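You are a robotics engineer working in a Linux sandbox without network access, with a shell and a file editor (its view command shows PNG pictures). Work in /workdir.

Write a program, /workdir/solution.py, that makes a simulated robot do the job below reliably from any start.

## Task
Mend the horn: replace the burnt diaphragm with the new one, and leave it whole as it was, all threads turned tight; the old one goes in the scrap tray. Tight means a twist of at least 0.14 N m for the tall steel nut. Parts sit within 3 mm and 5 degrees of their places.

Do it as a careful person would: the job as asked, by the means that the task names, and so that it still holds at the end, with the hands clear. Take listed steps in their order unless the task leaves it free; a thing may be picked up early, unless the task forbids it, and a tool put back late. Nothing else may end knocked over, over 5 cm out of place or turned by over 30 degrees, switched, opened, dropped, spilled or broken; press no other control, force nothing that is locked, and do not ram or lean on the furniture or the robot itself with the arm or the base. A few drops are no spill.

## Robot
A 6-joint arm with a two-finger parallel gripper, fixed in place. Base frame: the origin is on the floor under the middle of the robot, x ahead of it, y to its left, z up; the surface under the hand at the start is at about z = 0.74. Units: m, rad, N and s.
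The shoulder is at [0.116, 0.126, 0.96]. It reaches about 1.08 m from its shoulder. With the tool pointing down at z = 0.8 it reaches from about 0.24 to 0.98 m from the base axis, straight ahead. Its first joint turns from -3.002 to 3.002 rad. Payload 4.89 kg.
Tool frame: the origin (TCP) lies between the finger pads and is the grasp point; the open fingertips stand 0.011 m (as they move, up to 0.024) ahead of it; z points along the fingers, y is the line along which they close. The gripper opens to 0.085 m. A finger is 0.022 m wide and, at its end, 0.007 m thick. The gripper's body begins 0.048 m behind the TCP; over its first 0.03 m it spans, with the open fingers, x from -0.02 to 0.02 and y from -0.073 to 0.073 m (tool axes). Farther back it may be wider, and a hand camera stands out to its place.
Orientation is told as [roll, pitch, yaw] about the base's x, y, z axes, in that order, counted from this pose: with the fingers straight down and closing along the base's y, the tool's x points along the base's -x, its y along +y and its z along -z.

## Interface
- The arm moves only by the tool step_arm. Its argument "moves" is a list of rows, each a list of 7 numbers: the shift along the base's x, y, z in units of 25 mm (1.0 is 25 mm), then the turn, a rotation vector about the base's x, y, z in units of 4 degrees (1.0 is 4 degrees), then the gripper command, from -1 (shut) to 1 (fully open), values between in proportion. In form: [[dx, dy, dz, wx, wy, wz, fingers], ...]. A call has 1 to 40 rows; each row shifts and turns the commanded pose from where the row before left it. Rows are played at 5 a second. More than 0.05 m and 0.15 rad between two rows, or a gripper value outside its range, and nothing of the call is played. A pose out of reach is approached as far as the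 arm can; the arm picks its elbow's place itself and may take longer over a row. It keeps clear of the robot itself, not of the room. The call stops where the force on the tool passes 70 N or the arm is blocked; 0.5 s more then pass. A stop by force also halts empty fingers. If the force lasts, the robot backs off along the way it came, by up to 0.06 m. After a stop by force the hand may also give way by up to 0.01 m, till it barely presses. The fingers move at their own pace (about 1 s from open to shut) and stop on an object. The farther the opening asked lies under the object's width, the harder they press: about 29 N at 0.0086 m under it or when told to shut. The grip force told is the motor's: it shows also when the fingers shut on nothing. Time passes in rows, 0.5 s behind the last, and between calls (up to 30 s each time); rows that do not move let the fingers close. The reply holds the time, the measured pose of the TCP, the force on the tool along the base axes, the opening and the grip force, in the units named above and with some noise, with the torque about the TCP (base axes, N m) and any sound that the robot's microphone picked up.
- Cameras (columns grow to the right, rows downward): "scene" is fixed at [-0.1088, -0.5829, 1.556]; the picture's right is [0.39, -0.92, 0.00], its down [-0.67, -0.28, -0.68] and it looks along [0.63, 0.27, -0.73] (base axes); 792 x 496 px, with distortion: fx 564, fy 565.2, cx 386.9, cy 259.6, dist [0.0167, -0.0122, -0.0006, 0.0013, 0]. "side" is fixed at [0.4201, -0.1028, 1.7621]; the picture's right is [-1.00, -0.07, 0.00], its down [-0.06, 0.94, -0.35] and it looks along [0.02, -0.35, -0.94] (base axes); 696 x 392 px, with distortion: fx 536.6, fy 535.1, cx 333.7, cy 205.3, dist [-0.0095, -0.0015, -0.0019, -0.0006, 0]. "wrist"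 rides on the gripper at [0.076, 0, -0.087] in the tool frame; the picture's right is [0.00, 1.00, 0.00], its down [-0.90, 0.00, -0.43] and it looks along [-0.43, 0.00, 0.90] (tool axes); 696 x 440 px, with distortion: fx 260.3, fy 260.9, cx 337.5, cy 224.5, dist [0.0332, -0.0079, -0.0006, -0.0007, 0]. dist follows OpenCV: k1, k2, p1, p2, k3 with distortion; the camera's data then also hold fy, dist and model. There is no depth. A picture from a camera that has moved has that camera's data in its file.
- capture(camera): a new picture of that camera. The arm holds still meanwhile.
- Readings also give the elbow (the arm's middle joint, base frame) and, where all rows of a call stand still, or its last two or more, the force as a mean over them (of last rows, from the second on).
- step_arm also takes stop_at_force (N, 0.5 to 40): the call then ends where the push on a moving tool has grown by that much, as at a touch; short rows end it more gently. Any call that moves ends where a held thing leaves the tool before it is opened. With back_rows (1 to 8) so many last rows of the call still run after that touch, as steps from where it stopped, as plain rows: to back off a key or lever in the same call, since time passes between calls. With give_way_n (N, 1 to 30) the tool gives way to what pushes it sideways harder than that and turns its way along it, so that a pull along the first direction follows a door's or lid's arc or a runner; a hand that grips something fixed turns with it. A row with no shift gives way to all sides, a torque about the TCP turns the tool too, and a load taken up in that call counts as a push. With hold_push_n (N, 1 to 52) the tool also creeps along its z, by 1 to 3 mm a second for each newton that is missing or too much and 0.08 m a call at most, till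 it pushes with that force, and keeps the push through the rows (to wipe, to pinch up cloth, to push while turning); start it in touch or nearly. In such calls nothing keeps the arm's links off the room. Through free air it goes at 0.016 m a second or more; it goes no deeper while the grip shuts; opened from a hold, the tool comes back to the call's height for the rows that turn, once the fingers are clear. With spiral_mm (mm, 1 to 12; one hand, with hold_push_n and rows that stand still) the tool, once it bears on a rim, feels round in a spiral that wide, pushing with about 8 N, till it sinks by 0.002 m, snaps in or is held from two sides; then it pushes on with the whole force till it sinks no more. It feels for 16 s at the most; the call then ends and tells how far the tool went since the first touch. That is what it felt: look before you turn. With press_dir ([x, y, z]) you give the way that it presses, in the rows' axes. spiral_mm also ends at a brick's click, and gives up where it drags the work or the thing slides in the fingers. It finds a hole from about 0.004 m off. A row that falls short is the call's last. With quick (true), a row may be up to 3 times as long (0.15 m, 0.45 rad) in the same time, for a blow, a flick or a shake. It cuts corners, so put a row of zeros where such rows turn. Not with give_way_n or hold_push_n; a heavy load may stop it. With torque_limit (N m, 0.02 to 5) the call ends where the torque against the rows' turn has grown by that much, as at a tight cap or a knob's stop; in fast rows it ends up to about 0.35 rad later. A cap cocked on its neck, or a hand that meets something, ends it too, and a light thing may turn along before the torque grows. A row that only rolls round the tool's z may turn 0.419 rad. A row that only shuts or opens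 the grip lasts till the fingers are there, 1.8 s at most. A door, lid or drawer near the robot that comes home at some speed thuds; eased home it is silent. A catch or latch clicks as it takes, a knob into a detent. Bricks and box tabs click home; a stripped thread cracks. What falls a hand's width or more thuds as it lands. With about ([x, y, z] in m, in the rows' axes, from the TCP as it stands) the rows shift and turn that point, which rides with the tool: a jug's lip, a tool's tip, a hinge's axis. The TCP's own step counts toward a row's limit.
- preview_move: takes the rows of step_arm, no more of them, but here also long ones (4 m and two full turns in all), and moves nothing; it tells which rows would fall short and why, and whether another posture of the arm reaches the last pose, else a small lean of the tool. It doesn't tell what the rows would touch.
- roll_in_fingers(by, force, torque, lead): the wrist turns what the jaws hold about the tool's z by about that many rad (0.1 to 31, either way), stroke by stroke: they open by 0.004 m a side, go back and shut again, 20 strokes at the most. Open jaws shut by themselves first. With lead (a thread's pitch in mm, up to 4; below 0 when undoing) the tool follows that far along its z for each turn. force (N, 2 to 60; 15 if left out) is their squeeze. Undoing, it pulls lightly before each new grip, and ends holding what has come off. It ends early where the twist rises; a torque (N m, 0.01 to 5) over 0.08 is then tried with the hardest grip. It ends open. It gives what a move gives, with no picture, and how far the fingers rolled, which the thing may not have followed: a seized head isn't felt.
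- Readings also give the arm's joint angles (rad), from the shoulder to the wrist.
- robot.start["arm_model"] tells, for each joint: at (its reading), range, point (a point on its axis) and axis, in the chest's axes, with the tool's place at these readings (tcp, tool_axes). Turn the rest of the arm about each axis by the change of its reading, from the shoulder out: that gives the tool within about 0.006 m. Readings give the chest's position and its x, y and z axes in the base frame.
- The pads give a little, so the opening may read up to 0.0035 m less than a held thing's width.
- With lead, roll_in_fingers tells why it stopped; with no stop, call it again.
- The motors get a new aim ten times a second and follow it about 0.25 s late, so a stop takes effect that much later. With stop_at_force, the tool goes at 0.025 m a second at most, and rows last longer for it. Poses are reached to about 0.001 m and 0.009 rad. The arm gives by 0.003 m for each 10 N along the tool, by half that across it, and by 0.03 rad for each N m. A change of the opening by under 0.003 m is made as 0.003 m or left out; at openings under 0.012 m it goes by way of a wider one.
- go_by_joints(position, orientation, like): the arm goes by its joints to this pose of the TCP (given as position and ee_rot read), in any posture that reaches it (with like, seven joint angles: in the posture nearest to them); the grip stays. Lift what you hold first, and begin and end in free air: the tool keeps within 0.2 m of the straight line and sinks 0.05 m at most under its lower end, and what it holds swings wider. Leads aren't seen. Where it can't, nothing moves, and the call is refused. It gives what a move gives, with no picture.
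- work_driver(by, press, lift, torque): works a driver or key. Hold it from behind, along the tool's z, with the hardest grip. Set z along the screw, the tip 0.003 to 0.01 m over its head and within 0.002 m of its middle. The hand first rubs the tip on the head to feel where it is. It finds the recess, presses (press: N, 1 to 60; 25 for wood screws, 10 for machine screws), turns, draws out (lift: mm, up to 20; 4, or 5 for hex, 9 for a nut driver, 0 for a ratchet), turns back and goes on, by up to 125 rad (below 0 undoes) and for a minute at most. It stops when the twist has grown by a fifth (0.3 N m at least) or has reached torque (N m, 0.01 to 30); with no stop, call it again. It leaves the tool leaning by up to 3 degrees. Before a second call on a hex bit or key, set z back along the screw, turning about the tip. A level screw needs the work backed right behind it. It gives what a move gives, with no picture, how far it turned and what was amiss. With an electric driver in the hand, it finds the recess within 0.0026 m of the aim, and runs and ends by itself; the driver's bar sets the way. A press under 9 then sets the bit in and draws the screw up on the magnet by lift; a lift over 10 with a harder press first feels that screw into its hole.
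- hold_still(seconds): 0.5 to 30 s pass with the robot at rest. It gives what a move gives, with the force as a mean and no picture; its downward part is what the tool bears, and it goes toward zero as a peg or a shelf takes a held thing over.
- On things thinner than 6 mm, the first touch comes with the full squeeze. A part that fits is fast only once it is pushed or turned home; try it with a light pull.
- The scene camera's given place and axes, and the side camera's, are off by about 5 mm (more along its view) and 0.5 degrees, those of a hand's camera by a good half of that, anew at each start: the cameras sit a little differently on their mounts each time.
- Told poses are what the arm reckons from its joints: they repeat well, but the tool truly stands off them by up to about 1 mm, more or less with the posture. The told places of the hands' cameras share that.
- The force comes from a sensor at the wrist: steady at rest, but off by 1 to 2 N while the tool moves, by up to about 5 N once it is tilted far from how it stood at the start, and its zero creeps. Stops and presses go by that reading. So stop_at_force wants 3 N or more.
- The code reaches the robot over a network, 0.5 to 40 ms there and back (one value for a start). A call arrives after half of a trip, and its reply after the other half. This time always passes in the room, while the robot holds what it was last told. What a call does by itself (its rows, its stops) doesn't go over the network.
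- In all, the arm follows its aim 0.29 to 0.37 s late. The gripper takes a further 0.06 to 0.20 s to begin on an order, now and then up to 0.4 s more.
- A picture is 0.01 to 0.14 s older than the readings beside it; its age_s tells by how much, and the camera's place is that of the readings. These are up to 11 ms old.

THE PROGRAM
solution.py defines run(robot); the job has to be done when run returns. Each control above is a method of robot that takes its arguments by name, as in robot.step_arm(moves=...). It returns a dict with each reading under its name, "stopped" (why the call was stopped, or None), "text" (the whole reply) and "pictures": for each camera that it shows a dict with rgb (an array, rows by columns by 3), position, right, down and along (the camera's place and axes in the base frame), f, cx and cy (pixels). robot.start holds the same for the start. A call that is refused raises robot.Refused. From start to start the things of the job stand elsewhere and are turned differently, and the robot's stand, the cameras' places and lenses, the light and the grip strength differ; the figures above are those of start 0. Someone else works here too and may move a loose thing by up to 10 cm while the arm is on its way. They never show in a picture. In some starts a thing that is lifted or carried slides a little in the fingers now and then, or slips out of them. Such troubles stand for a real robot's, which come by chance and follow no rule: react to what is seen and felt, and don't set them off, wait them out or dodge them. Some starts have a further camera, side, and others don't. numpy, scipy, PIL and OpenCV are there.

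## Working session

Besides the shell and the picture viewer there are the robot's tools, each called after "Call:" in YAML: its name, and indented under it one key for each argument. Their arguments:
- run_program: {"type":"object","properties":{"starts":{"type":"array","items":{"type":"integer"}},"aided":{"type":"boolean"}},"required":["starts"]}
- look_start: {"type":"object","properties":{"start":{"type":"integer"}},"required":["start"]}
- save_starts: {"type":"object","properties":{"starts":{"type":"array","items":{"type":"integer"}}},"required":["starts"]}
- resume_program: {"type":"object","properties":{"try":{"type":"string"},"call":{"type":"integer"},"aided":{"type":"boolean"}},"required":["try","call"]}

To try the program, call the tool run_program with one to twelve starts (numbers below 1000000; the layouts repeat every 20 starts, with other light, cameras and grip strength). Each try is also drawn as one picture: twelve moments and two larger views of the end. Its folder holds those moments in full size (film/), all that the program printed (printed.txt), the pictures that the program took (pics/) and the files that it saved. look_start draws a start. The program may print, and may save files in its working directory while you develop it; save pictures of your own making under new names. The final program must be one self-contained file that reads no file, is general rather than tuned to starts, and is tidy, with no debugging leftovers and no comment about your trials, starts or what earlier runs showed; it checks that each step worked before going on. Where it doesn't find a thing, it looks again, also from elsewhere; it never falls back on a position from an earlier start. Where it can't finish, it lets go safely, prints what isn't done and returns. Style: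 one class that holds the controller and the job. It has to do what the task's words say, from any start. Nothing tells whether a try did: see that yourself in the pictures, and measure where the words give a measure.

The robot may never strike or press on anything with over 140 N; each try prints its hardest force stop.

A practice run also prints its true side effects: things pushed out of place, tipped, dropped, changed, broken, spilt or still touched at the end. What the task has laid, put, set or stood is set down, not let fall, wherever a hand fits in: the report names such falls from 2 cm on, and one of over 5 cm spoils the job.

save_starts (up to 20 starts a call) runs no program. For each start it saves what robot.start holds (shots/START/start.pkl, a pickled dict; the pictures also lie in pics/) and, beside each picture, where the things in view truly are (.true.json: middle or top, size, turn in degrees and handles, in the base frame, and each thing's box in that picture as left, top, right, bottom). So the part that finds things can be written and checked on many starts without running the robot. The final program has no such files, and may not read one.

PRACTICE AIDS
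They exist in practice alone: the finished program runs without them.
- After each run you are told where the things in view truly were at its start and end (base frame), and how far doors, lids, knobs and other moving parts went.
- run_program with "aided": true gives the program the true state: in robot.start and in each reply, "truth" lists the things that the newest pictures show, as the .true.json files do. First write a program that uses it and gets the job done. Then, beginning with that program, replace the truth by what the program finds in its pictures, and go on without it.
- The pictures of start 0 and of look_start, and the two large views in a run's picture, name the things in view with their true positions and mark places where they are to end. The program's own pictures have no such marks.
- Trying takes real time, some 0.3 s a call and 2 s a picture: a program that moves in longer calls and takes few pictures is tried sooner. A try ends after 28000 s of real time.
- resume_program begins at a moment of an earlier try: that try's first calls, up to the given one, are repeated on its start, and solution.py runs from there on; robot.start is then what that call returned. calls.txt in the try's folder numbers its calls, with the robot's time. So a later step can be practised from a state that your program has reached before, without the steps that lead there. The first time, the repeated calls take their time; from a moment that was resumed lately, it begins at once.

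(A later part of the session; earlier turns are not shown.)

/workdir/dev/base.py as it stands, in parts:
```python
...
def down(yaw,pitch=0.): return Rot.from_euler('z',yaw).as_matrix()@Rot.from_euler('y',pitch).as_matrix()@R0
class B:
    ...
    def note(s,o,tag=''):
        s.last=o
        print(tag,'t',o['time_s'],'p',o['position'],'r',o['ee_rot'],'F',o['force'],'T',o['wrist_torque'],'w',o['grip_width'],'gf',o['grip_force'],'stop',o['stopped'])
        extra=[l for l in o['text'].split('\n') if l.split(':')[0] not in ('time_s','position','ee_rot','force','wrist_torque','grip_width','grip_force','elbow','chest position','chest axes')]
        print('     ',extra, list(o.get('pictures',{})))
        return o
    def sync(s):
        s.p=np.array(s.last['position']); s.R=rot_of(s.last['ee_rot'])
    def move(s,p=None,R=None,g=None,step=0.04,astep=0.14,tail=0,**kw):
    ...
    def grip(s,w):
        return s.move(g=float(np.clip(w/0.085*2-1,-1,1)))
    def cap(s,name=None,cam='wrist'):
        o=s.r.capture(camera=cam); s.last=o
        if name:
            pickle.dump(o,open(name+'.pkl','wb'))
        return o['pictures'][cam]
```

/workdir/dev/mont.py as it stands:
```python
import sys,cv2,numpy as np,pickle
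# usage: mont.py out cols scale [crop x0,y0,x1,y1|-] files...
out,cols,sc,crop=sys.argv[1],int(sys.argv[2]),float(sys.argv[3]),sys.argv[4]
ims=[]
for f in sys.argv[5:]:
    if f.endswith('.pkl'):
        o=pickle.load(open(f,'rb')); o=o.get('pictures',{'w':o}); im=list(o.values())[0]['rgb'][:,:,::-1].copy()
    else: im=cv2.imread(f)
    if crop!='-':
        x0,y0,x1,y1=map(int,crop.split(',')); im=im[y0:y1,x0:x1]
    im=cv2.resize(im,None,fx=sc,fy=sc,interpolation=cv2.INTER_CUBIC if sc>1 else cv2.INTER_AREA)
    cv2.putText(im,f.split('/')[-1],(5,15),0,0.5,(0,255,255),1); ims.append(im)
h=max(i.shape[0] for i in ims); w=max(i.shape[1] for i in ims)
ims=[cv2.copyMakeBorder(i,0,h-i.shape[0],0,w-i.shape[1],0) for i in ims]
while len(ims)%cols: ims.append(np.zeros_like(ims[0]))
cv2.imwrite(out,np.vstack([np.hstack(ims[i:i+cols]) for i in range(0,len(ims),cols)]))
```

View /workdir/dev/b.png

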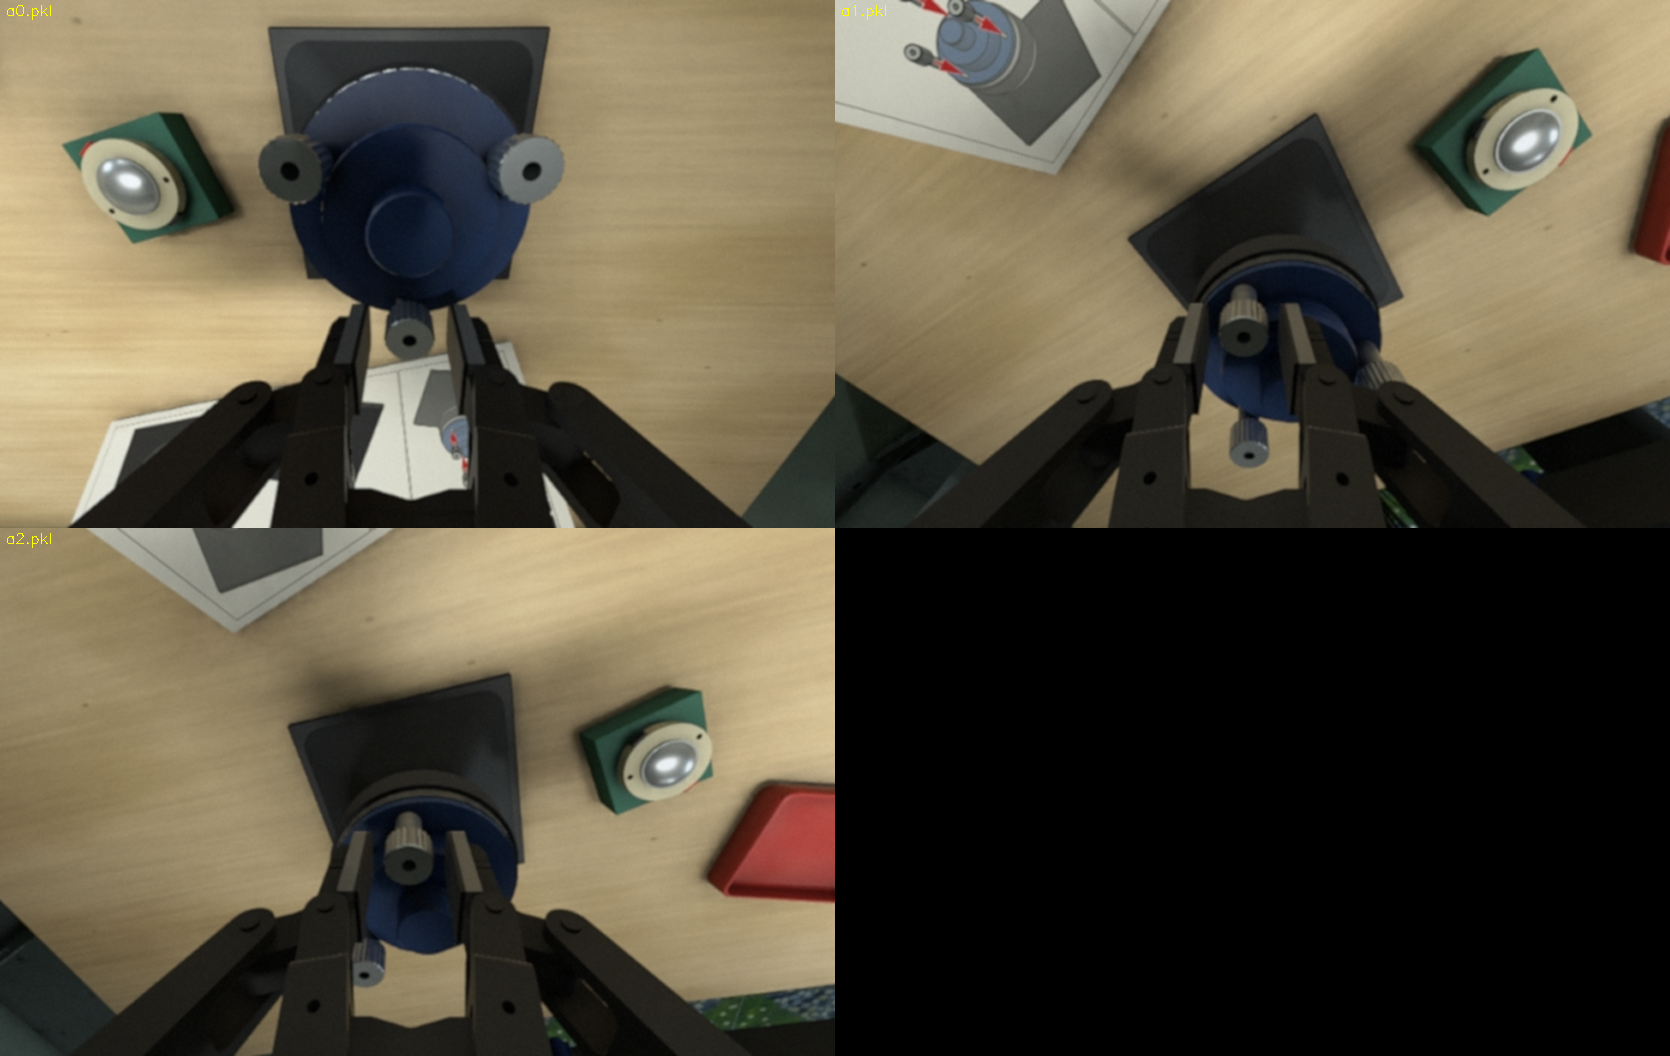

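```bash
cd /workdir; cat >> dev/base.py <<'E'
    def tr(s,*names):
        for t in s.last.get('truth',[]):
            if any(n in t['name'] for n in names): print('   TRUE',t['name'],t.get('centre'),t.get('size'),t.get('yaw'),t.get('tilt'),t.get('foot_top_z'))
E
cat dev/base.py > solution.py; cat >> solution.py <<'E'
def run(robot):
    b=B(robot)
    for k in range(3):
        o=b.note(robot.roll_in_fingers(by=-31,force=15,torque=0.5,lead=-1.0),'roll'); b.sync(); b.cap('a%d'%k)
        print(o['text'])
        b.tr('steel')
        if o['grip_width']<0.024: break
E
```

```text
(no output)
```

Call:
resume_program:
  try: "003_start9"
  call: 30
  aided: true

```text
start 9: the program ran to its end; ended at 225 s after 2 calls; force stops 0; side effects: horn nut1 is still touched; picture: runs/004_start9/film.png
truly, at the start (base frame, m): new diaphragm middle [0.589, 0.083, 0.773], turned -49.0 degrees; blue rear cover middle [0.584, 0.26, 0.864], turned -90.0 degrees; tall steel nut middle [0.626, 0.26, 0.866], turned -90.0 degrees; tall steel nut middle [0.563, 0.296, 0.866], turned -90.0 degrees; tall steel nut middle [0.563, 0.224, 0.866], turned -90.0 degrees; scrap tray top [0.469, -0.066, 0.744], turned -107.0 degrees; horn body middle [0.584, 0.26, 0.799], turned -90.0 degrees; green spares carton middle [0.589, 0.083, 0.752], turned -74.0 degrees; scrap tray middle [0.469, -0.066, 0.751], turned -107.0 degrees; horn tweeter leaflet middle [0.879, 0.176, 0.873], turned -76.0 degrees
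truly, at the end (base frame, m): new diaphragm middle [0.589, 0.083, 0.773], turned -49.0 degrees; blue rear cover middle [0.584, 0.26, 0.864], turned -90.0 degrees; tall steel nut middle [0.626, 0.26, 0.876], turned 77.0 degrees; tall steel nut middle [0.563, 0.296, 0.866], turned -90.0 degrees; tall steel nut middle [0.563, 0.224, 0.866], turned -90.0 degrees; scrap tray top [0.469, -0.066, 0.744], turned -107.0 degrees; horn body middle [0.584, 0.26, 0.799], turned -90.0 degrees; green spares carton middle [0.589, 0.083, 0.752], turned -74.0 degrees; horn tweeter leaflet middle [0.879, 0.176, 0.873], turned -76.0 degrees; scrap tray middle [0.469, -0.066, 0.751], turned -107.0 degrees
roll t 225.1 p [0.6261, 0.2599, 0.9051] r [0.005, 0.009, 2.915] F [0.0, -1.0, -1.0] T [0.14, -0.01, 0.0] w 0.0199 gf 36.3 stop it has come off its thread and is still held
      ['joint angles: [0.216, 0.415, 0.0, 1.696, 2.119, 1.578, -2.698]', 'fingers rolled: -12.566', 'strokes: 5', 'stopped: it has come off its thread and is still held'] []
time_s: 225.1
position: [0.6261, 0.2599, 0.9051]
ee_rot: [0.005, 0.009, 2.915]
force: [0.0, -1.0, -1.0]
wrist_torque: [0.14, -0.01, 0.0]
grip_width: 0.0199
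grip_force: 36.3
joint angles: [0.216, 0.415, 0.0, 1.696, 2.119, 1.578, -2.698]
elbow: [0.226, 0.0441, 1.3491]
chest position: [0.0001, -0.0001, 0.9602]
chest axes: [[1.0, 0.0, 0.0], [0.0, 1.0, 0.0], [0.0, 0.0, 1.0]]
fingers rolled: -12.566
strokes: 5
stopped: it has come off its thread and is still held
   TRUE tall steel nut [0.626, 0.26, 0.876] [0.02, 0.02, 0.033] 77.0 1 [0.859, 0.893]
   TRUE tall steel nut [0.563, 0.296, 0.866] [0.02, 0.02, 0.033] -90.0 0 [0.85, 0.883]
   TRUE tall steel nut [0.563, 0.224, 0.866] [0.02, 0.02, 0.033] -90.0 0 [0.85, 0.883]
```

```bash
cd /workdir; cat runs/004_start9/calls.txt | tail -4; cat >> dev/base.py <<'E'
    def yaw(s): return np.arctan2(-s.R[1,0],-s.R[0,0])
    def turn(s,yaw,p=None):
        # turn by way of the wrist's middle
        cur=s.yaw(); 
        n=max(1,int(np.ceil(abs(yaw-cur)/2.)))
        p0=s.p.copy(); p=p0 if p is None else np.array(p)
        for k in range(1,n+1): o=s.move(p0+(p-p0)*k/n,down(cur+(yaw-cur)*k/n))
        return o
E
cat dev/base.py > solution.py; cat >> solution.py <<'E'
def run(robot):
    b=B(robot); b.g=-1
    H=np.array([0.584,0.26,0.883])
    N=[H+0.042*np.array([np.cos(a),np.sin(a),0]) for a in np.radians([0,120,240])]
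    P=[np.array([0.45,0.40+0.05*k,0.74]) for k in range(3)]
    for k in range(3):
        if k:
            b.turn(0,N[k]+[0,0,0.07]); b.grip(0.032); b.move(N[k]+[0,0,0.011],tail=2)
            for j in range(6):
                o=b.note(robot.roll_in_fingers(by=-31,force=15,torque=0.5,lead=-1.0),'roll'); b.sync()
                if o['stopped']: break
            b.g=-1
        b.move(b.p+[0,0,0.05]); b.turn(0); b.cap('held%d'%k); b.tr('steel')
        b.move(P[k]+[0,0,0.21]); b.move(P[k]+[0,0,0.055],tail=2)
        b.move(P[k]+[0,0,0.035],step=0.002,stop_at_force=3)
        b.grip(0.035); b.move(b.p+[0,0,0.04]); b.cap('put%d'%k); b.tr('steel'); b.move(b.p+[0,0,0.15])
    b.move(H+[0,0,0.07]); b.move(H+[0,0,0.04]);b.cap('cover0')
    b.grip(0.045); b.move(H+[0,0,0.010],tail=2); b.grip(0); b.cap('cover1')
    b.move(H+[0,0,0.03],step=0.004); b.note(robot.hold_still(seconds=0.5)); b.cap('cover2'); b.tr('cover','ring','diaph')
    b.move(H+[0,0,0.07]); C=np.array([0.58,0.45,0.74])
    b.move(C+[0,0,0.21]); b.move(C+[0,0,0.06],tail=2); b.cap('cover3')
    b.move(C+[0,0,0.035],step=0.002,stop_at_force=4); b.grip(0.085); b.move(b.p+[0,0,0.04]); b.cap('cover4'); b.tr('cover'); b.move(b.p+[0,0,0.15])
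    b.move(H+[0,0,0.07]); b.move(H+[0,0,0.01]); b.cap('open0'); b.tr('')
    b.move(H+[0.03,0,0.01]); b.cap('open1')
    b.move(H+[-0.03,0,0.0],down(0,-0.6)); b.cap('open2')
    b.move(H+[0,0,0.03],down(0))
E
```

```text
29 165.8 s roll_in_fingers
30 165.8 s capture
31 225.1 s roll_in_fingers
32 225.1 s capture
```

Call:
resume_program:
  try: "004_start9"
  call: 32
  aided: true

```text
start 9: the program ran to its end; ended at 694 s after 72 calls; force stops 0; side effects: none; picture: runs/005_start9/film.png
truly, at the start (base frame, m): new diaphragm middle [0.589, 0.083, 0.773], turned -49.0 degrees; blue rear cover middle [0.584, 0.26, 0.864], turned -90.0 degrees; tall steel nut middle [0.626, 0.26, 0.866], turned -90.0 degrees; tall steel nut middle [0.563, 0.296, 0.866], turned -90.0 degrees; tall steel nut middle [0.563, 0.224, 0.866], turned -90.0 degrees; scrap tray top [0.469, -0.066, 0.744], turned -107.0 degrees; horn body middle [0.584, 0.26, 0.799], turned -90.0 degrees; green spares carton middle [0.589, 0.083, 0.752], turned -74.0 degrees; scrap tray middle [0.469, -0.066, 0.751], turned -107.0 degrees; horn tweeter leaflet middle [0.879, 0.176, 0.873], turned -76.0 degrees
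truly, at the end (base frame, m): new diaphragm middle [0.589, 0.083, 0.773], turned -49.0 degrees; orange damping ring middle [0.584, 0.26, 0.858], turned -90.0 degrees; blue rear cover middle [0.58, 0.45, 0.759], turned -90.0 degrees; tall steel nut middle [0.45, 0.4, 0.756], turned -90.0 degrees; tall steel nut middle [0.45, 0.45, 0.756], turned -91.0 degrees; tall steel nut middle [0.45, 0.5, 0.756], turned 157.0 degrees; burnt diaphragm middle [0.584, 0.26, 0.851], turned -90.0 degrees; scrap tray top [0.469, -0.066, 0.744], turned -107.0 degrees; horn body middle [0.584, 0.26, 0.799], turned -90.0 degrees; green spares carton middle [0.589, 0.083, 0.752], turned -74.0 degrees; horn tweeter leaflet middle [0.879, 0.176, 0.873], turned -76.0 degrees; scrap tray middle [0.469, -0.066, 0.751], turned -107.0 degrees
None
      ['joint angles: [0.518, 0.489, 0.0, 1.379, 1.868, 1.573, 0.522]', "joints allow a turn about the tool's z of: [2.443, -3.491]"] []
move t 688.6 p [0.5835, 0.259, 0.9527] r [0.002, -0.002, -0.003] F [0.5, -0.4, 0.1] T [0.05, 0.06, 0.01] w 0.0848 gf 0.1 stop None
      ['joint angles: [0.227, 0.278, 0.0, 1.752, 2.032, 1.569, 0.23]', "joints allow a turn about the tool's z of: [2.793, -3.142]"] []
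move t 689.6 p [0.5839, 0.2593, 0.8931] r [-0.002, 0.0, -0.003] F [0.6, -0.2, 0.0] T [0.03, 0.07, 0.01] w 0.0848 gf 0.2 stop None
      ['joint angles: [0.229, 0.353, 0.0, 1.824, 2.178, 1.573, 0.232]', "joints allow a turn about the tool's z of: [2.793, -3.142]"] []
   TRUE new diaphragm [0.589, 0.083, 0.773] [0.056, 0.06, 0.018] -49.0 0 [0.764, 0.782]
   TRUE orange damping ring [0.584, 0.26, 0.858] [0.056, 0.056, 0.01] -90.0 0 [0.853, 0.863]
   TRUE blue rear cover [0.58, 0.45, 0.759] [0.102, 0.102, 0.038] -90.0 0 [0.74, 0.778]
   TRUE tall steel nut [0.45, 0.4, 0.756] [0.02, 0.02, 0.033] -90.0 0 [0.74, 0.773]
   TRUE tall steel nut [0.45, 0.45, 0.756] [0.02, 0.02, 0.033] -91.0 0 [0.74, 0.773]
   TRUE tall steel nut [0.45, 0.5, 0.756] [0.02, 0.02, 0.033] 157.0 0 [0.74, 0.773]
   TRUE burnt diaphragm [0.584, 0.26, 0.851] [0.056, 0.06, 0.018] -90.0 0 [0.842, 0.86]
   TRUE scrap tray None [0.124, 0.099] -107.0 None None
   TRUE horn body [0.584, 0.26, 0.799] [0.17, 0.17, 0.118] -90.0 0 [0.74, 0.858]
   TRUE green spares carton [0.589, 0.083, 0.752] [0.07, 0.07, 0.024] -74.0 0 [0.74, 0.764]
   TRUE horn tweeter leaflet [0.879, 0.176, 0.873] [0.42, 0.193, 0.265] -76.0 0 [0.74, 1.005]
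   TRUE scrap tray [0.469, -0.066, 0.751] [0.13, 0.105, 0.022] -107.0 0 [0.74, 0.762]
move t 690.5 p [0.614, 0.2598, 0.8926] r [-0.002, 0.002, -0.003] F [0.3, -0.6, -0.8] T [0.06, 0.02, 0.02] w 0.0848 gf 0.0 stop None
      ['joint angles: [0.218, 0.41, 0.0, 1.74, 2.149, 1.573, 0.222]', "joints allow a turn about the tool's z of: [2.793, -3.142]"] []
move t 692.1 p [0.5532, 0.2594, 0.8826] r [0.004, -0.599, -0.003] F [-0.8, -1.4, 1.2] T [0.2, 0.02, 0.11] w 0.0848 gf 0.1 stop None
      ['joint angles: [0.319, 0.319, 0.0, 2.279, 3.175, 1.747, 0.269]', "joints allow a turn about the tool's z of: [2.793, -3.316]"] []
move t 693.8 p [0.5838, 0.26, 0.9129] r [0.002, 0.002, -0.004] F [0.1, -1.4, -1.0] T [0.19, -0.01, -0.01] w 0.0848 gf 0.1 stop None
      ['joint angles: [0.229, 0.326, 0.0, 1.801, 2.126, 1.569, 0.232]', "joints allow a turn about the tool's z of: [2.793, -3.142]"] []
```

```bash
cd /workdir; R=runs/005_start9; grep -A1 -E "^roll|stop [^N]|^ t" $R/printed.txt | cut -c1-210; tail -3 $R/calls.txt; python3 dev/mont.py dev/b.png 3 1.7 170,100,520,400 $R/held1.pkl $R/put2.pkl $R/cover{0,1,2,4}.pkl $R/open{0,1,2}.pkl
```

```text
move t 237.5 p [0.4499, 0.4002, 0.7857] r [0.002, 0.004, 0.007] F [-0.2, -0.3, -0.5] T [0.05, -0.04, 0.01] w 0.0199 gf 35.8 stop stopped in row 8: the force on the tool changed by as much as was asked; the comm
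      ['joint angles: [0.555, 0.489, 0.0, 1.983, 2.47, 1.567, 0.55]', "joints allow a turn about the tool's z of: [2.443, -3.491]", "stopped in row 8: the force on the tool changed by as much as was asked; the 
--
roll t 314.3 p [0.5622, 0.296, 0.8976] r [-0.012, 0.0, 2.965] F [0.2, -0.5, -0.6] T [0.07, 0.03, 0.01] w 0.03 gf 0.0 stop None
      ['mean force: [0.15, -0.56, -0.68]', 'joint angles: [0.295, 0.34, 0.0, 1.831, 2.176, 1.559, -2.67]', 'fingers rolled: -15.533', 'strokes: 6'] []
roll t 389.8 p [0.563, 0.2962, 0.9] r [0.0, -0.003, 2.964] F [-0.1, -1.1, -0.2] T [0.15, -0.01, 0.0] w 0.0309 gf 0.0 stop None
      ['mean force: [0.01, -1.19, -0.2]', 'joint angles: [0.3, 0.344, 0.0, 1.817, 2.155, 1.569, -2.665]', 'fingers rolled: -15.708', 'strokes: 6'] []
roll t 435.0 p [0.5626, 0.2963, 0.9066] r [0.007, 0.003, 2.96] F [0.7, -0.6, -1.1] T [0.08, 0.1, -0.01] w 0.0199 gf 36.0 stop it has come off its thread and is still held
      ['joint angles: [0.304, 0.333, 0.0, 1.812, 2.143, 1.578, -2.656]', 'fingers rolled: -9.425', 'strokes: 4', 'stopped: it has come off its thread and is still held'] []
--
move t 447.3 p [0.4503, 0.4504, 0.7862] r [-0.003, -0.002, -0.004] F [0.8, -0.4, 0.1] T [0.08, 0.08, 0.01] w 0.0199 gf 36.1 stop stopped in row 8: the force on the tool changed by as much as was asked; the comm
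      ['joint angles: [0.632, 0.55, 0.0, 1.871, 2.419, 1.574, 0.635]', "joints allow a turn about the tool's z of: [2.443, -3.665]", "stopped in row 8: the force on the tool changed by as much as was asked; the
--
roll t 530.9 p [0.5626, 0.2236, 0.9019] r [0.012, 0.002, 2.945] F [-0.5, -2.6, 0.5] T [0.06, 0.02, -0.01] w 0.0508 gf 0.0 stop None
      ['mean force: [-0.61, -2.33, -0.21]', 'joint angles: [0.178, 0.272, 0.0, 1.911, 2.18, 1.583, -2.766]', 'fingers rolled: -13.282', 'strokes: 6'] []
roll t 605.7 p [0.5633, 0.2234, 0.9046] r [0.009, 0.007, 2.762] F [-0.3, -0.5, -0.7] T [0.06, -0.05, 0.01] w 0.03 gf 0.1 stop None
      ['mean force: [-0.08, -0.51, -0.74]', 'joint angles: [0.176, 0.267, 0.0, 1.909, 2.18, 1.581, -2.585]', 'fingers rolled: -15.533', 'strokes: 6'] []
roll t 650.9 p [0.5626, 0.2237, 0.9116] r [0.002, 0.005, 2.756] F [-0.1, -1.3, -1.3] T [0.18, -0.03, 0.0] w 0.0185 gf 35.8 stop it has come off its thread and is still held
      ['joint angles: [0.175, 0.255, 0.0, 1.906, 2.164, 1.574, -2.581]', 'fingers rolled: -9.425', 'strokes: 4', 'stopped: it has come off its thread and is still held'] []
--
move t 662.7 p [0.4501, 0.5002, 0.7915] r [-0.002, 0.0, 0.001] F [0.3, -0.7, 0.3] T [0.08, 0.03, 0.01] w 0.0185 gf 36.4 stop stopped in row 4: the force on the tool changed by as much as was asked; the commande
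      ['joint angles: [0.696, 0.606, 0.0, 1.745, 2.351, 1.573, 0.695]', "joints allow a turn about the tool's z of: [2.269, -3.665]", "stopped in row 4: the force on the tool changed by as much as was asked; th
--
 t 676.0 p [0.5833, 0.2597, 0.9126] r [-0.002, 0.0, 0.001] F [0.4, -0.9, -2.0] T [0.12, 0.06, 0.01] w 0.03 gf 35.6 stop None
      ['mean force: [0.25, -1.05, -2.06]', 'joint angles: [0.23, 0.326, 0.0, 1.803, 2.129, 1.573, 0.229]'] []
--
move t 682.9 p [0.5798, 0.4499, 0.7883] r [-0.002, 0.0, 0.001] F [0.0, -0.9, 0.7] T [0.14, 0.08, 0.03] w 0.03 gf 36.2 stop stopped in row 9: the force on the tool changed by as much as was asked; the commanded 
      ['joint angles: [0.518, 0.705, 0.0, 1.569, 2.272, 1.573, 0.515]', "joints allow a turn about the tool's z of: [2.443, -3.491]", "stopped in row 9: the force on the tool changed by as much as was asked; th
102 692.1 s step_arm
103 692.1 s capture
104 693.8 s step_arm
```

View /workdir/dev/b.png

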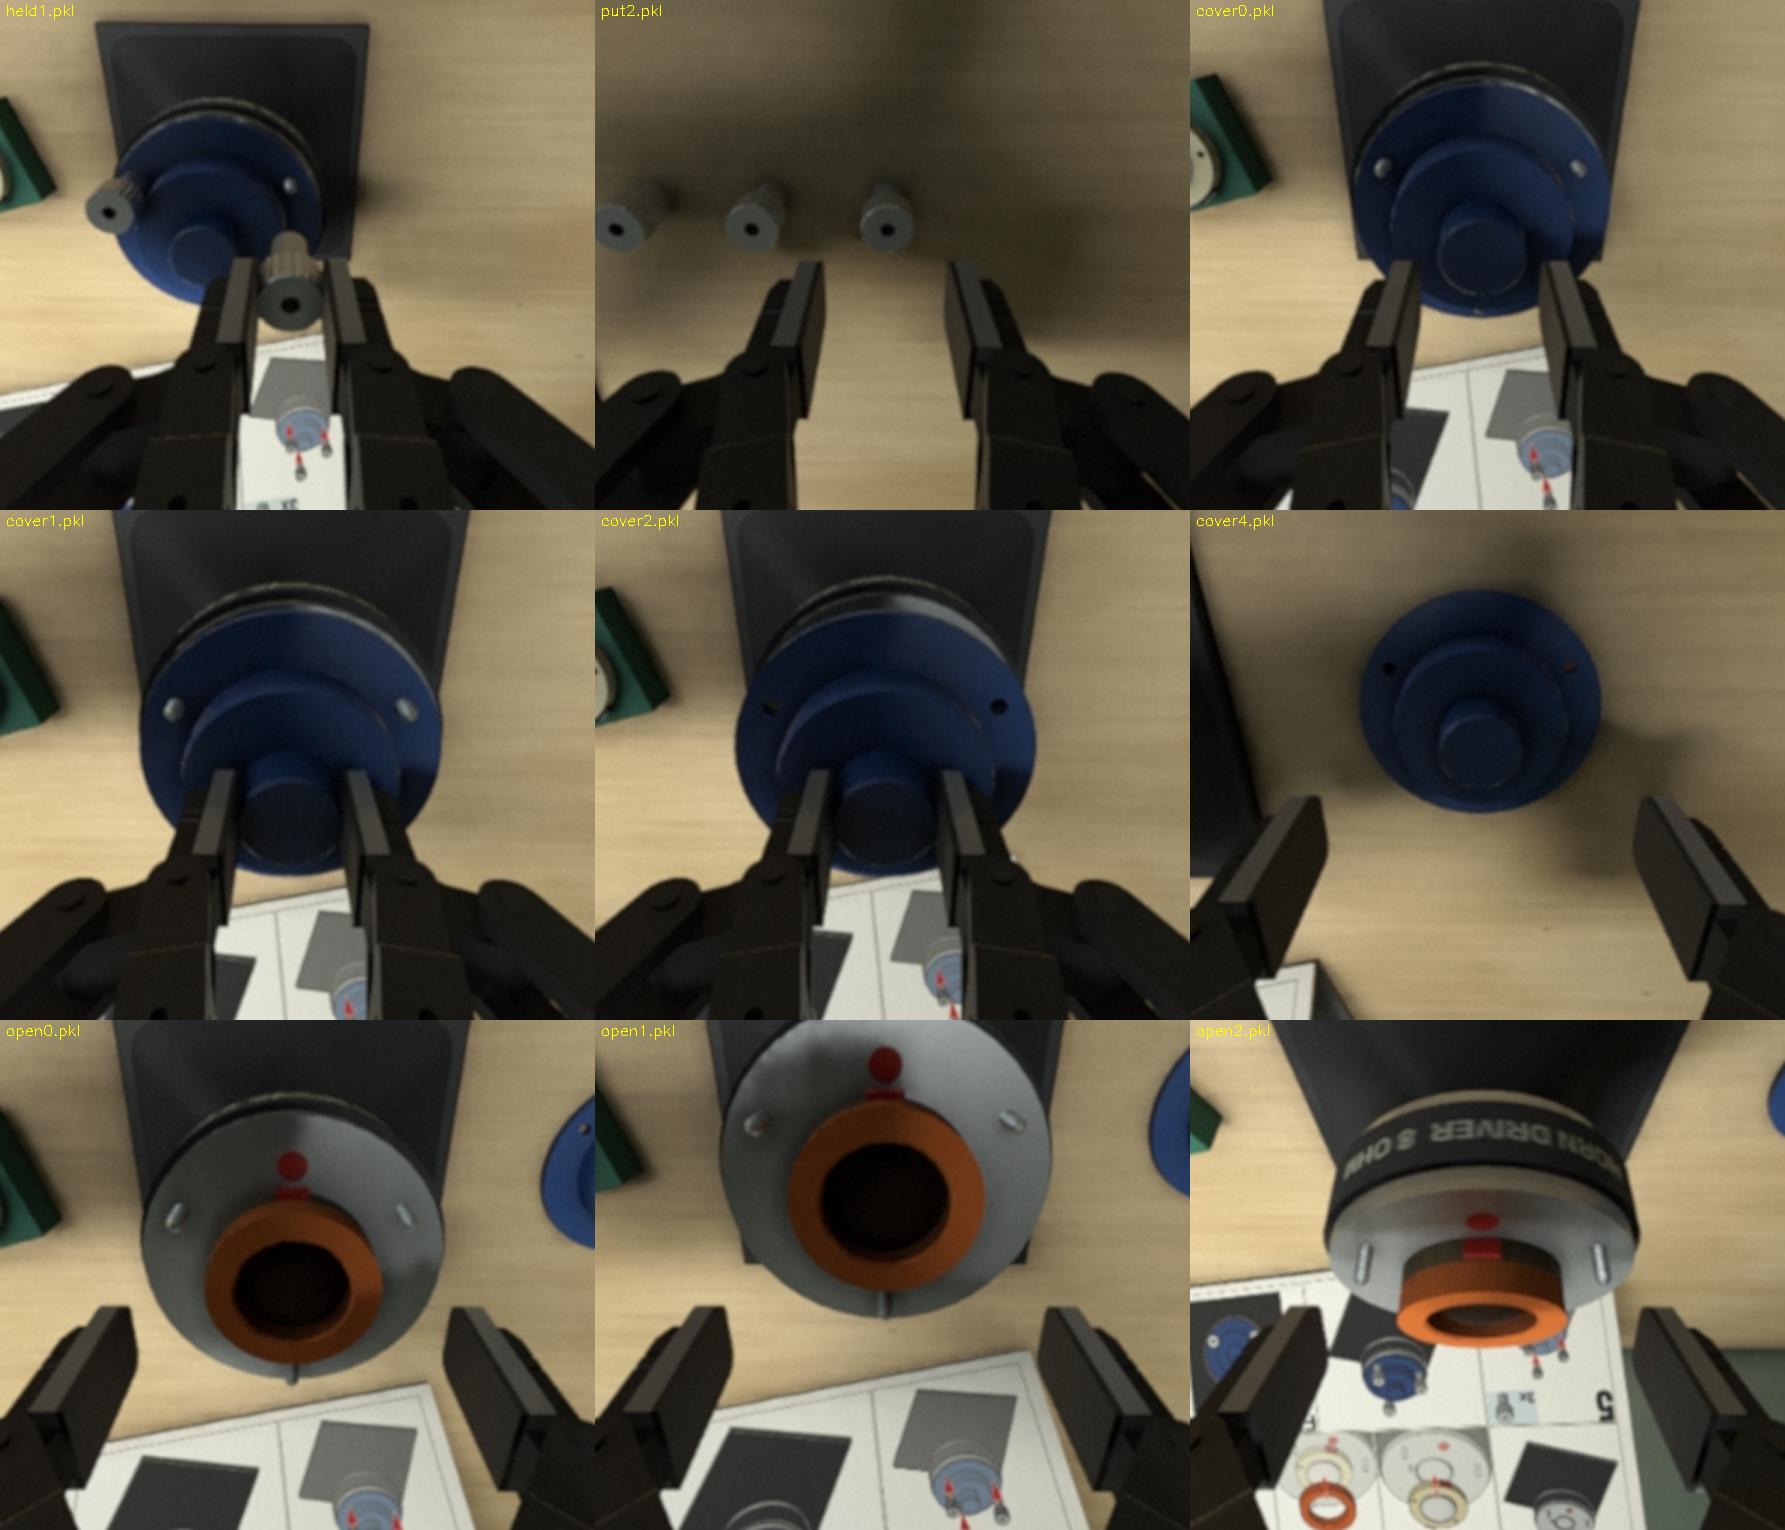

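```bash
cd /workdir; cat dev/base.py > solution.py; cat >> solution.py <<'E'
def run(robot):
    b=B(robot)
    H=np.array([0.584,0.26,0.845])
    b.move(H+[0,0,0.06],down(0)); b.grip(0.066); b.move(H+[0,0,0.030],tail=2)
    for w in (0.058,0.055,0.052,0.049):
        b.grip(w); b.move(tail=2); b.cap('ring%d'%(w*1000)); b.tr('ring')
    b.move(H+[0,0,0.05],step=0.005); b.cap('ringup'); b.tr('ring')
    b.move(H+[0,0,0.08]); C=np.array([0.43,0.28,0.74])
    b.move(C+[0,0,0.19]); b.move(C+[0,0,0.04],tail=2); b.cap('ring3'); b.tr('ring')
    b.move(C+[0,0,0.02],step=0.002,stop_at_force=3); b.grip(0.066); b.move(b.p+[0,0,0.04]); b.cap('ring4'); b.tr('ring'); b.move(b.p+[0,0,0.15])
    b.move(H+[0,0,0.08]); b.move(H+[0.0,0,0.04]); b.cap('old0'); b.move(H+[0,0,0.0215],tail=2); b.cap('old1')
    b.grip(0.052); b.cap('old2')
    for dz in (0.002,0.004,0.006,0.01):
        b.move(H+[0,0,0.0215+dz],tail=3)
    b.move(H+[0,0,0.08]); b.cap('old3'); b.tr('burnt')
    T=np.array([0.469,-0.066,0.744])
    b.move(T+[0,0,0.18]); b.move(T+[0,0,0.04],down(np.radians(-17)),tail=2); b.cap('old4')
    b.move(T+[0,0,0.015],step=0.002,stop_at_force=3); b.grip(0.066); b.move(b.p+[0,0,0.04]); b.cap('old5'); b.tr('burnt'); b.move(b.p+[0,0,0.15],down(0))
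    b.move(H+[0,0,0.08]); b.grip(0.085); b.move(H+[0.0,0,0.03]); b.cap('seat0'); b.move(H+[0.04,0,0.03]); b.cap('seat1'); b.move(H+[0.075,0,0.0]); b.cap('seat2')
    b.move(H+[0.075,0,0.08]); b.move(H+[-0.0,0,0.04],down(0,-0.6)); b.cap('seat3')
    b.move(H+[0,0,0.08],down(0))
    D=np.array([0.589,0.083,0.767]); y=np.radians(41)
    b.move(D+[0,0,0.16],down(y)); b.move(D+[0,0,0.04]); b.cap('new0'); b.move(D+[0.04*np.cos(y),0.04*np.sin(y),0.03]); b.cap('new1');  b.move(D+[0,0,0.04]); b.grip(0.066)
    b.move(D+[0,0,0.0215],tail=2); b.cap('new2'); b.grip(0.052); b.cap('new3'); b.tr('new'); b.move(D+[0,0,0.16]); b.cap('new4'); b.tr('new')
    b.move(H+[0,0,0.08],down(0)); b.move(H+[0,0,0.04],tail=2); b.cap('new5'); b.tr('new')
E
```

```text
(no output)
```

Call:
resume_program:
  try: "005_start9"
  call: 104
  aided: true

```text
start 9: the program ran to its end; ended at 768 s after 75 calls; force stops 0; side effects: horn new is still touched; picture: runs/006_start9/film.png
truly, at the start (base frame, m): new diaphragm middle [0.589, 0.083, 0.773], turned -49.0 degrees; blue rear cover middle [0.584, 0.26, 0.864], turned -90.0 degrees; tall steel nut middle [0.626, 0.26, 0.866], turned -90.0 degrees; tall steel nut middle [0.563, 0.296, 0.866], turned -90.0 degrees; tall steel nut middle [0.563, 0.224, 0.866], turned -90.0 degrees; scrap tray top [0.469, -0.066, 0.744], turned -107.0 degrees; horn body middle [0.584, 0.26, 0.799], turned -90.0 degrees; green spares carton middle [0.589, 0.083, 0.752], turned -74.0 degrees; scrap tray middle [0.469, -0.066, 0.751], turned -107.0 degrees; horn tweeter leaflet middle [0.879, 0.176, 0.873], turned -76.0 degrees
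truly, at the end (base frame, m): new diaphragm middle [0.584, 0.259, 0.87], turned -90.0 degrees; orange damping ring middle [0.431, 0.28, 0.745], turned -90.0 degrees; blue rear cover middle [0.58, 0.45, 0.759], turned -90.0 degrees; tall steel nut middle [0.45, 0.4, 0.756], turned -90.0 degrees; tall steel nut middle [0.45, 0.45, 0.756], turned -91.0 degrees; tall steel nut middle [0.45, 0.5, 0.756], turned 157.0 degrees; burnt diaphragm middle [0.47, -0.066, 0.753], turned -106.0 degrees; scrap tray top [0.469, -0.066, 0.744], turned -107.0 degrees; horn body middle [0.584, 0.26, 0.799], turned -90.0 degrees; green spares carton middle [0.589, 0.083, 0.752], turned -74.0 degrees; horn tweeter leaflet middle [0.879, 0.176, 0.873], turned -76.0 degrees; scrap tray middle [0.469, -0.066, 0.751], turned -107.0 degrees
[0.0, 0.0, 0.705] F [-0.5, -0.5, -0.7] T [0.07, -0.1, 0.01] w 0.0848 gf 0.0 stop None
      ['joint angles: [-0.045, 0.483, 0.0, 1.95, 2.433, 1.571, -0.75]', "joints allow a turn about the tool's z of: [3.665, -2.269]"] []
move t 759.2 p [0.5884, 0.0827, 0.807] r [0.002, -0.003, 0.705] F [1.0, -0.7, -0.2] T [0.1, 0.14, 0.0] w 0.0848 gf 0.0 stop None
      ['joint angles: [-0.099, 0.405, 0.0, 2.046, 2.452, 1.567, -0.805]', "joints allow a turn about the tool's z of: [3.84, -2.094]"] []
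move t 760.5 p [0.5885, 0.0827, 0.8071] r [0.0, -0.004, 0.714] F [1.1, -0.5, 0.0] T [0.06, 0.15, 0.01] w 0.0659 gf 0.1 stop None
      ['mean force: [0.96, -0.68, -0.11]', 'joint angles: [-0.099, 0.405, 0.0, 2.046, 2.452, 1.567, -0.813]', "joints allow a turn about the tool's z of: [3.84, -2.094]"] []
move t 761.7 p [0.5876, 0.0823, 0.7882] r [0.0, -0.004, 0.714] F [1.3, -1.0, -0.1] T [0.14, 0.17, 0.02] w 0.0659 gf 0.0 stop None
      ['mean force: [1.39, -0.92, -0.24]', 'joint angles: [-0.101, 0.442, 0.0, 2.058, 2.501, 1.567, -0.815]', "joints allow a turn about the tool's z of: [3.84, -2.094]"] []
move t 763.6 p [0.5876, 0.0823, 0.7883] r [0.0, -0.004, 0.714] F [1.2, -1.1, 0.0] T [0.15, 0.15, 0.03] w 0.0556 gf 17.2 stop None
      ['mean force: [1.41, -1.03, 0.07]', 'joint angles: [-0.099, 0.442, 0.0, 2.058, 2.501, 1.569, -0.815]', "joints allow a turn about the tool's z of: [3.84, -2.094]"] []
   TRUE new diaphragm [0.588, 0.083, 0.773] [0.056, 0.06, 0.018] -49.0 0 [0.764, 0.783]
move t 765.0 p [0.5876, 0.0824, 0.9273] r [0.002, -0.004, 0.714] F [0.2, -1.1, -1.3] T [0.15, 0.02, 0.0] w 0.0556 gf 16.9 stop None
      ['joint angles: [-0.099, 0.199, 0.0, 1.93, 2.129, 1.567, -0.813]', "joints allow a turn about the tool's z of: [3.84, -2.094]"] []
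   TRUE new diaphragm [0.588, 0.083, 0.912] [0.056, 0.06, 0.018] -49.0 0 [0.903, 0.922]
move t 766.9 p [0.583, 0.2598, 0.9251] r [0.007, 0.0, -0.005] F [0.5, -1.1, -1.1] T [0.15, 0.04, 0.01] w 0.0556 gf 17.5 stop None
      ['joint angles: [0.227, 0.309, 0.0, 1.791, 2.101, 1.564, 0.234]', "joints allow a turn about the tool's z of: [2.793, -3.142]"] []
move t 768.1 p [0.5833, 0.2592, 0.8847] r [0.007, 0.0, -0.005] F [0.3, -1.0, -0.3] T [0.14, 0.03, 0.01] w 0.0556 gf 17.5 stop None
      ['mean force: [0.75, -0.75, -0.9]', 'joint angles: [0.225, 0.363, 0.0, 1.838, 2.201, 1.564, 0.23]', "joints allow a turn about the tool's z of: [2.793, -3.142]"] []
   TRUE new diaphragm [0.584, 0.259, 0.87] [0.056, 0.06, 0.018] -90.0 1 [0.86, 0.879]
```

```bash
cd /workdir; R=runs/006_start9; grep -v "joint angles" $R/printed.txt | cut -c1-170; tail -3 $R/calls.txt; python3 dev/mont.py dev/b.png 4 1.4 170,70,520,370 $R/ring{49,4}.pkl $R/old{0,2,5}.pkl $R/seat{0,1,3}.pkl $R/new{0,1,3,5}.pkl
```

```text
move t 694.6 p [0.5836, 0.2598, 0.9046] r [0.002, 0.003, -0.003] F [0.3, -1.0, 0.0] T [0.13, 0.05, 0.01] w 0.0848 gf 0.0 stop None
move t 695.8 p [0.5836, 0.2598, 0.9046] r [0.002, 0.003, -0.003] F [0.2, -0.9, -0.1] T [0.12, 0.04, 0.01] w 0.0659 gf 0.1 stop None
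move t 697.0 p [0.5837, 0.2601, 0.8746] r [0.002, 0.003, -0.003] F [0.6, -0.5, -0.4] T [0.07, 0.06, 0.02] w 0.0659 gf 0.0 stop None
move t 698.1 p [0.5837, 0.2601, 0.8746] r [0.002, 0.003, -0.003] F [0.4, -0.7, -0.4] T [0.09, 0.04, 0.01] w 0.058 gf 0.1 stop None
move t 699.3 p [0.5837, 0.2601, 0.8746] r [0.002, 0.003, -0.003] F [0.6, -0.7, -0.2] T [0.1, 0.07, 0.01] w 0.058 gf 0.0 stop None
   TRUE orange damping ring [0.584, 0.26, 0.858] [0.056, 0.056, 0.01] -90.0 0 [0.853, 0.863]
move t 700.8 p [0.5837, 0.2601, 0.8746] r [0.002, 0.003, -0.003] F [0.4, -0.7, -0.4] T [0.08, 0.05, 0.02] w 0.0561 gf 2.9 stop None
move t 702.0 p [0.5837, 0.2601, 0.8746] r [0.002, 0.003, -0.003] F [0.5, -0.4, -0.3] T [0.05, 0.06, 0.02] w 0.0561 gf 2.9 stop None
   TRUE orange damping ring [0.584, 0.26, 0.858] [0.056, 0.056, 0.01] -90.0 0 [0.853, 0.863]
move t 703.1 p [0.5837, 0.2601, 0.8747] r [0.002, 0.003, -0.003] F [0.5, -0.3, 0.2] T [0.05, 0.06, 0.01] w 0.0561 gf 16.1 stop None
move t 704.3 p [0.5837, 0.2601, 0.8747] r [0.002, 0.003, -0.003] F [0.4, -0.3, 0.2] T [0.04, 0.05, 0.01] w 0.0561 gf 16.1 stop None
   TRUE orange damping ring [0.584, 0.26, 0.858] [0.056, 0.056, 0.01] -90.0 0 [0.853, 0.863]
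move t 705.4 p [0.5837, 0.2601, 0.8748] r [0.002, 0.003, -0.003] F [0.3, -0.6, 0.1] T [0.06, 0.03, 0.01] w 0.0561 gf 34.5 stop None
move t 706.6 p [0.5837, 0.2601, 0.8748] r [0.002, 0.003, -0.003] F [0.6, -0.4, 0.1] T [0.06, 0.07, 0.02] w 0.0561 gf 35.0 stop None
   TRUE orange damping ring [0.584, 0.26, 0.858] [0.056, 0.056, 0.01] -90.0 0 [0.853, 0.863]
move t 708.2 p [0.5836, 0.26, 0.8948] r [0.002, 0.003, -0.003] F [-0.4, -0.7, -1.7] T [0.09, -0.06, -0.01] w 0.0464 gf 3.1 stop None
   TRUE orange damping ring [0.584, 0.26, 0.876] [0.056, 0.056, 0.01] -90.0 0 [0.871, 0.882]
move t 709.1 p [0.5835, 0.2601, 0.9246] r [0.002, 0.002, -0.003] F [0.5, -0.6, -1.5] T [0.09, 0.07, 0.0] w 0.0464 gf 3.1 stop None
move t 710.5 p [0.4297, 0.28, 0.9305] r [0.002, 0.0, -0.003] F [0.7, -1.0, -0.6] T [0.16, 0.11, 0.02] w 0.0464 gf 2.9 stop None
move t 712.3 p [0.43, 0.2797, 0.7801] r [0.002, 0.003, -0.003] F [0.0, -0.6, -0.3] T [0.07, -0.02, 0.02] w 0.0464 gf 3.3 stop None
   TRUE orange damping ring [0.431, 0.28, 0.762] [0.056, 0.056, 0.01] -90.0 0 [0.756, 0.767]
move t 715.2 p [0.4302, 0.2803, 0.7632] r [0.002, 0.003, -0.003] F [0.2, -0.8, 0.0] T [0.11, 0.02, 0.02] w 0.0464 gf 3.1 stop stopped in row 11: the force on the tool cha
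move t 716.4 p [0.4303, 0.2803, 0.7632] r [0.002, 0.003, -0.003] F [0.5, -0.9, 0.1] T [0.11, 0.06, 0.02] w 0.0659 gf 0.0 stop None
move t 717.5 p [0.4299, 0.2798, 0.8029] r [0.002, 0.002, -0.003] F [0.9, -1.0, -1.8] T [0.13, 0.12, 0.02] w 0.0659 gf 0.1 stop None
   TRUE orange damping ring [0.431, 0.28, 0.745] [0.056, 0.056, 0.01] -90.0 0 [0.74, 0.75]
move t 718.9 p [0.4295, 0.2796, 0.9539] r [0.002, 0.002, -0.003] F [0.3, -0.8, -1.2] T [0.1, 0.05, -0.01] w 0.0659 gf 0.0 stop None
move t 720.5 p [0.584, 0.2591, 0.9247] r [0.002, 0.003, -0.003] F [-0.4, -0.9, -0.4] T [0.11, -0.07, 0.01] w 0.0659 gf 0.0 stop None
move t 721.3 p [0.5834, 0.259, 0.8843] r [0.002, 0.003, -0.003] F [0.9, -0.8, 0.0] T [0.11, 0.11, 0.01] w 0.0659 gf 0.1 stop None
move t 722.6 p [0.5833, 0.259, 0.867] r [0.002, 0.002, -0.003] F [0.0, -1.2, -0.3] T [0.16, 0.0, 0.02] w 0.0659 gf 0.0 stop None
move t 723.8 p [0.5833, 0.2594, 0.8673] r [-0.002, 0.0, -0.003] F [-0.4, -0.6, 2.7] T [0.2, 0.04, 0.02] w 0.0556 gf 20.9 stop None
move t 725.2 p [0.5832, 0.2595, 0.8682] r [-0.006, -0.002, -0.004] F [-0.2, -0.9, 0.0] T [0.17, -0.04, 0.02] w 0.0556 gf 21.1 stop None
move t 726.7 p [0.5832, 0.2595, 0.8699] r [-0.006, -0.002, -0.004] F [-0.4, -1.1, -0.3] T [0.16, -0.07, 0.01] w 0.0556 gf 20.4 stop None
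move t 728.1 p [0.5832, 0.2595, 0.872] r [-0.006, -0.002, -0.004] F [0.3, -1.4, -0.6] T [0.2, 0.03, 0.01] w 0.0556 gf 21.1 stop None
move t 729.5 p [0.5831, 0.2593, 0.8761] r [-0.006, -0.002, -0.004] F [0.6, -1.1, -1.2] T [0.14, 0.07, -0.01] w 0.0556 gf 21.1 stop None
move t 730.6 p [0.5831, 0.2593, 0.9249] r [-0.006, -0.002, -0.004] F [0.3, -0.3, -1.9] T [0.03, 0.04, 0.0] w 0.0556 gf 21.1 stop None
   TRUE burnt diaphragm [0.584, 0.259, 0.909] [0.056, 0.06, 0.018] -90.0 0 [0.9, 0.919]
move t 733.9 p [0.4692, -0.0661, 0.9237] r [-0.006, -0.002, -0.004] F [0.6, -0.7, -0.5] T [0.08, 0.07, 0.01] w 0.0556 gf 21.5 stop None
move t 735.7 p [0.4691, -0.0664, 0.7837] r [-0.005, -0.002, -0.29] F [0.8, -0.8, 0.2] T [0.11, 0.1, 0.01] w 0.0556 gf 21.5 stop None
move t 738.2 p [0.4688, -0.0662, 0.7691] r [-0.005, -0.002, -0.288] F [0.0, -0.6, 0.5] T [0.07, -0.02, 0.02] w 0.0556 gf 20.9 stop stopped in row 10: the force on the too
move t 740.4 p [0.4688, -0.0662, 0.7691] r [-0.005, -0.002, -0.288] F [0.0, -0.5, 0.0] T [0.07, -0.01, 0.01] w 0.0659 gf 0.1 stop None
move t 741.4 p [0.4681, -0.0664, 0.8093] r [-0.005, -0.003, -0.288] F [0.6, -1.4, -1.0] T [0.2, 0.08, -0.01] w 0.0659 gf 0.1 stop None
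   TRUE burnt diaphragm [0.47, -0.066, 0.753] [0.056, 0.06, 0.018] -106.0 0 [0.744, 0.762]
move t 742.8 p [0.4676, -0.0661, 0.9592] r [0.007, -0.005, -0.005] F [0.5, -1.5, -1.0] T [0.21, 0.05, 0.0] w 0.0659 gf 0.1 stop None
move t 745.4 p [0.5832, 0.2593, 0.9245] r [0.004, -0.002, -0.007] F [0.1, -1.2, -0.7] T [0.17, -0.01, 0.01] w 0.0659 gf 0.1 stop None
move t 746.6 p [0.5832, 0.2592, 0.9245] r [0.004, -0.002, -0.007] F [-0.2, -1.1, -0.6] T [0.16, -0.05, 0.01] w 0.0848 gf 0.1 stop None
move t 747.7 p [0.5833, 0.2592, 0.8744] r [0.004, 0.0, -0.005] F [0.4, -1.5, 0.3] T [0.2, 0.05, 0.02] w 0.0848 gf 0.1 stop None
move t 748.7 p [0.6237, 0.2593, 0.875] r [0.004, 0.0, -0.007] F [0.8, -0.6, -0.6] T [0.07, 0.09, 0.0] w 0.0848 gf 0.1 stop None
move t 749.8 p [0.6588, 0.2595, 0.8448] r [0.003, 0.0, -0.005] F [-0.1, -0.6, 0.2] T [0.06, -0.02, 0.02] w 0.0848 gf 0.1 stop None
move t 750.8 p [0.6587, 0.2595, 0.9253] r [0.004, -0.003, -0.007] F [0.4, -1.0, -0.6] T [0.12, 0.05, -0.01] w 0.0848 gf 0.0 stop None
move t 752.4 p [0.5831, 0.259, 0.885] r [0.007, -0.604, -0.005] F [-1.2, -0.8, 1.2] T [0.13, -0.03, 0.06] w 0.0848 gf 0.0 stop None
move t 754.1 p [0.583, 0.2596, 0.9248] r [0.005, -0.002, -0.004] F [0.3, -0.9, -1.0] T [0.11, 0.03, 0.0] w 0.0848 gf 0.1 stop None
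move t 755.9 p [0.5883, 0.0815, 0.9266] r [0.004, -0.004, 0.707] F [-0.4, -0.7, 0.1] T [0.09, -0.05, 0.0] w 0.0848 gf 0.0 stop None
move t 757.1 p [0.5881, 0.0821, 0.8062] r [0.002, 0.0, 0.705] F [0.0, -0.6, 0.5] T [0.1, -0.01, 0.02] w 0.0848 gf 0.1 stop None
move t 758.2 p [0.6183, 0.1087, 0.7965] r [0.0, 0.0, 0.705] F [-0.5, -0.5, -0.7] T [0.07, -0.1, 0.01] w 0.0848 gf 0.0 stop None
move t 759.2 p [0.5884, 0.0827, 0.807] r [0.002, -0.003, 0.705] F [1.0, -0.7, -0.2] T [0.1, 0.14, 0.0] w 0.0848 gf 0.0 stop None
move t 760.5 p [0.5885, 0.0827, 0.8071] r [0.0, -0.004, 0.714] F [1.1, -0.5, 0.0] T [0.06, 0.15, 0.01] w 0.0659 gf 0.1 stop None
move t 761.7 p [0.5876, 0.0823, 0.7882] r [0.0, -0.004, 0.714] F [1.3, -1.0, -0.1] T [0.14, 0.17, 0.02] w 0.0659 gf 0.0 stop None
move t 763.6 p [0.5876, 0.0823, 0.7883] r [0.0, -0.004, 0.714] F [1.2, -1.1, 0.0] T [0.15, 0.15, 0.03] w 0.0556 gf 17.2 stop None
   TRUE new diaphragm [0.588, 0.083, 0.773] [0.056, 0.06, 0.018] -49.0 0 [0.764, 0.783]
move t 765.0 p [0.5876, 0.0824, 0.9273] r [0.002, -0.004, 0.714] F [0.2, -1.1, -1.3] T [0.15, 0.02, 0.0] w 0.0556 gf 16.9 stop None
   TRUE new diaphragm [0.588, 0.083, 0.912] [0.056, 0.06, 0.018] -49.0 0 [0.903, 0.922]
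move t 766.9 p [0.583, 0.2598, 0.9251] r [0.007, 0.0, -0.005] F [0.5, -1.1, -1.1] T [0.15, 0.04, 0.01] w 0.0556 gf 17.5 stop None
move t 768.1 p [0.5833, 0.2592, 0.8847] r [0.007, 0.0, -0.005] F [0.3, -1.0, -0.3] T [0.14, 0.03, 0.01] w 0.0556 gf 17.5 stop None
   TRUE new diaphragm [0.584, 0.259, 0.87] [0.056, 0.06, 0.018] -90.0 1 [0.86, 0.879]
177 766.9 s step_arm
178 768.1 s step_arm
179 768.1 s capture
```

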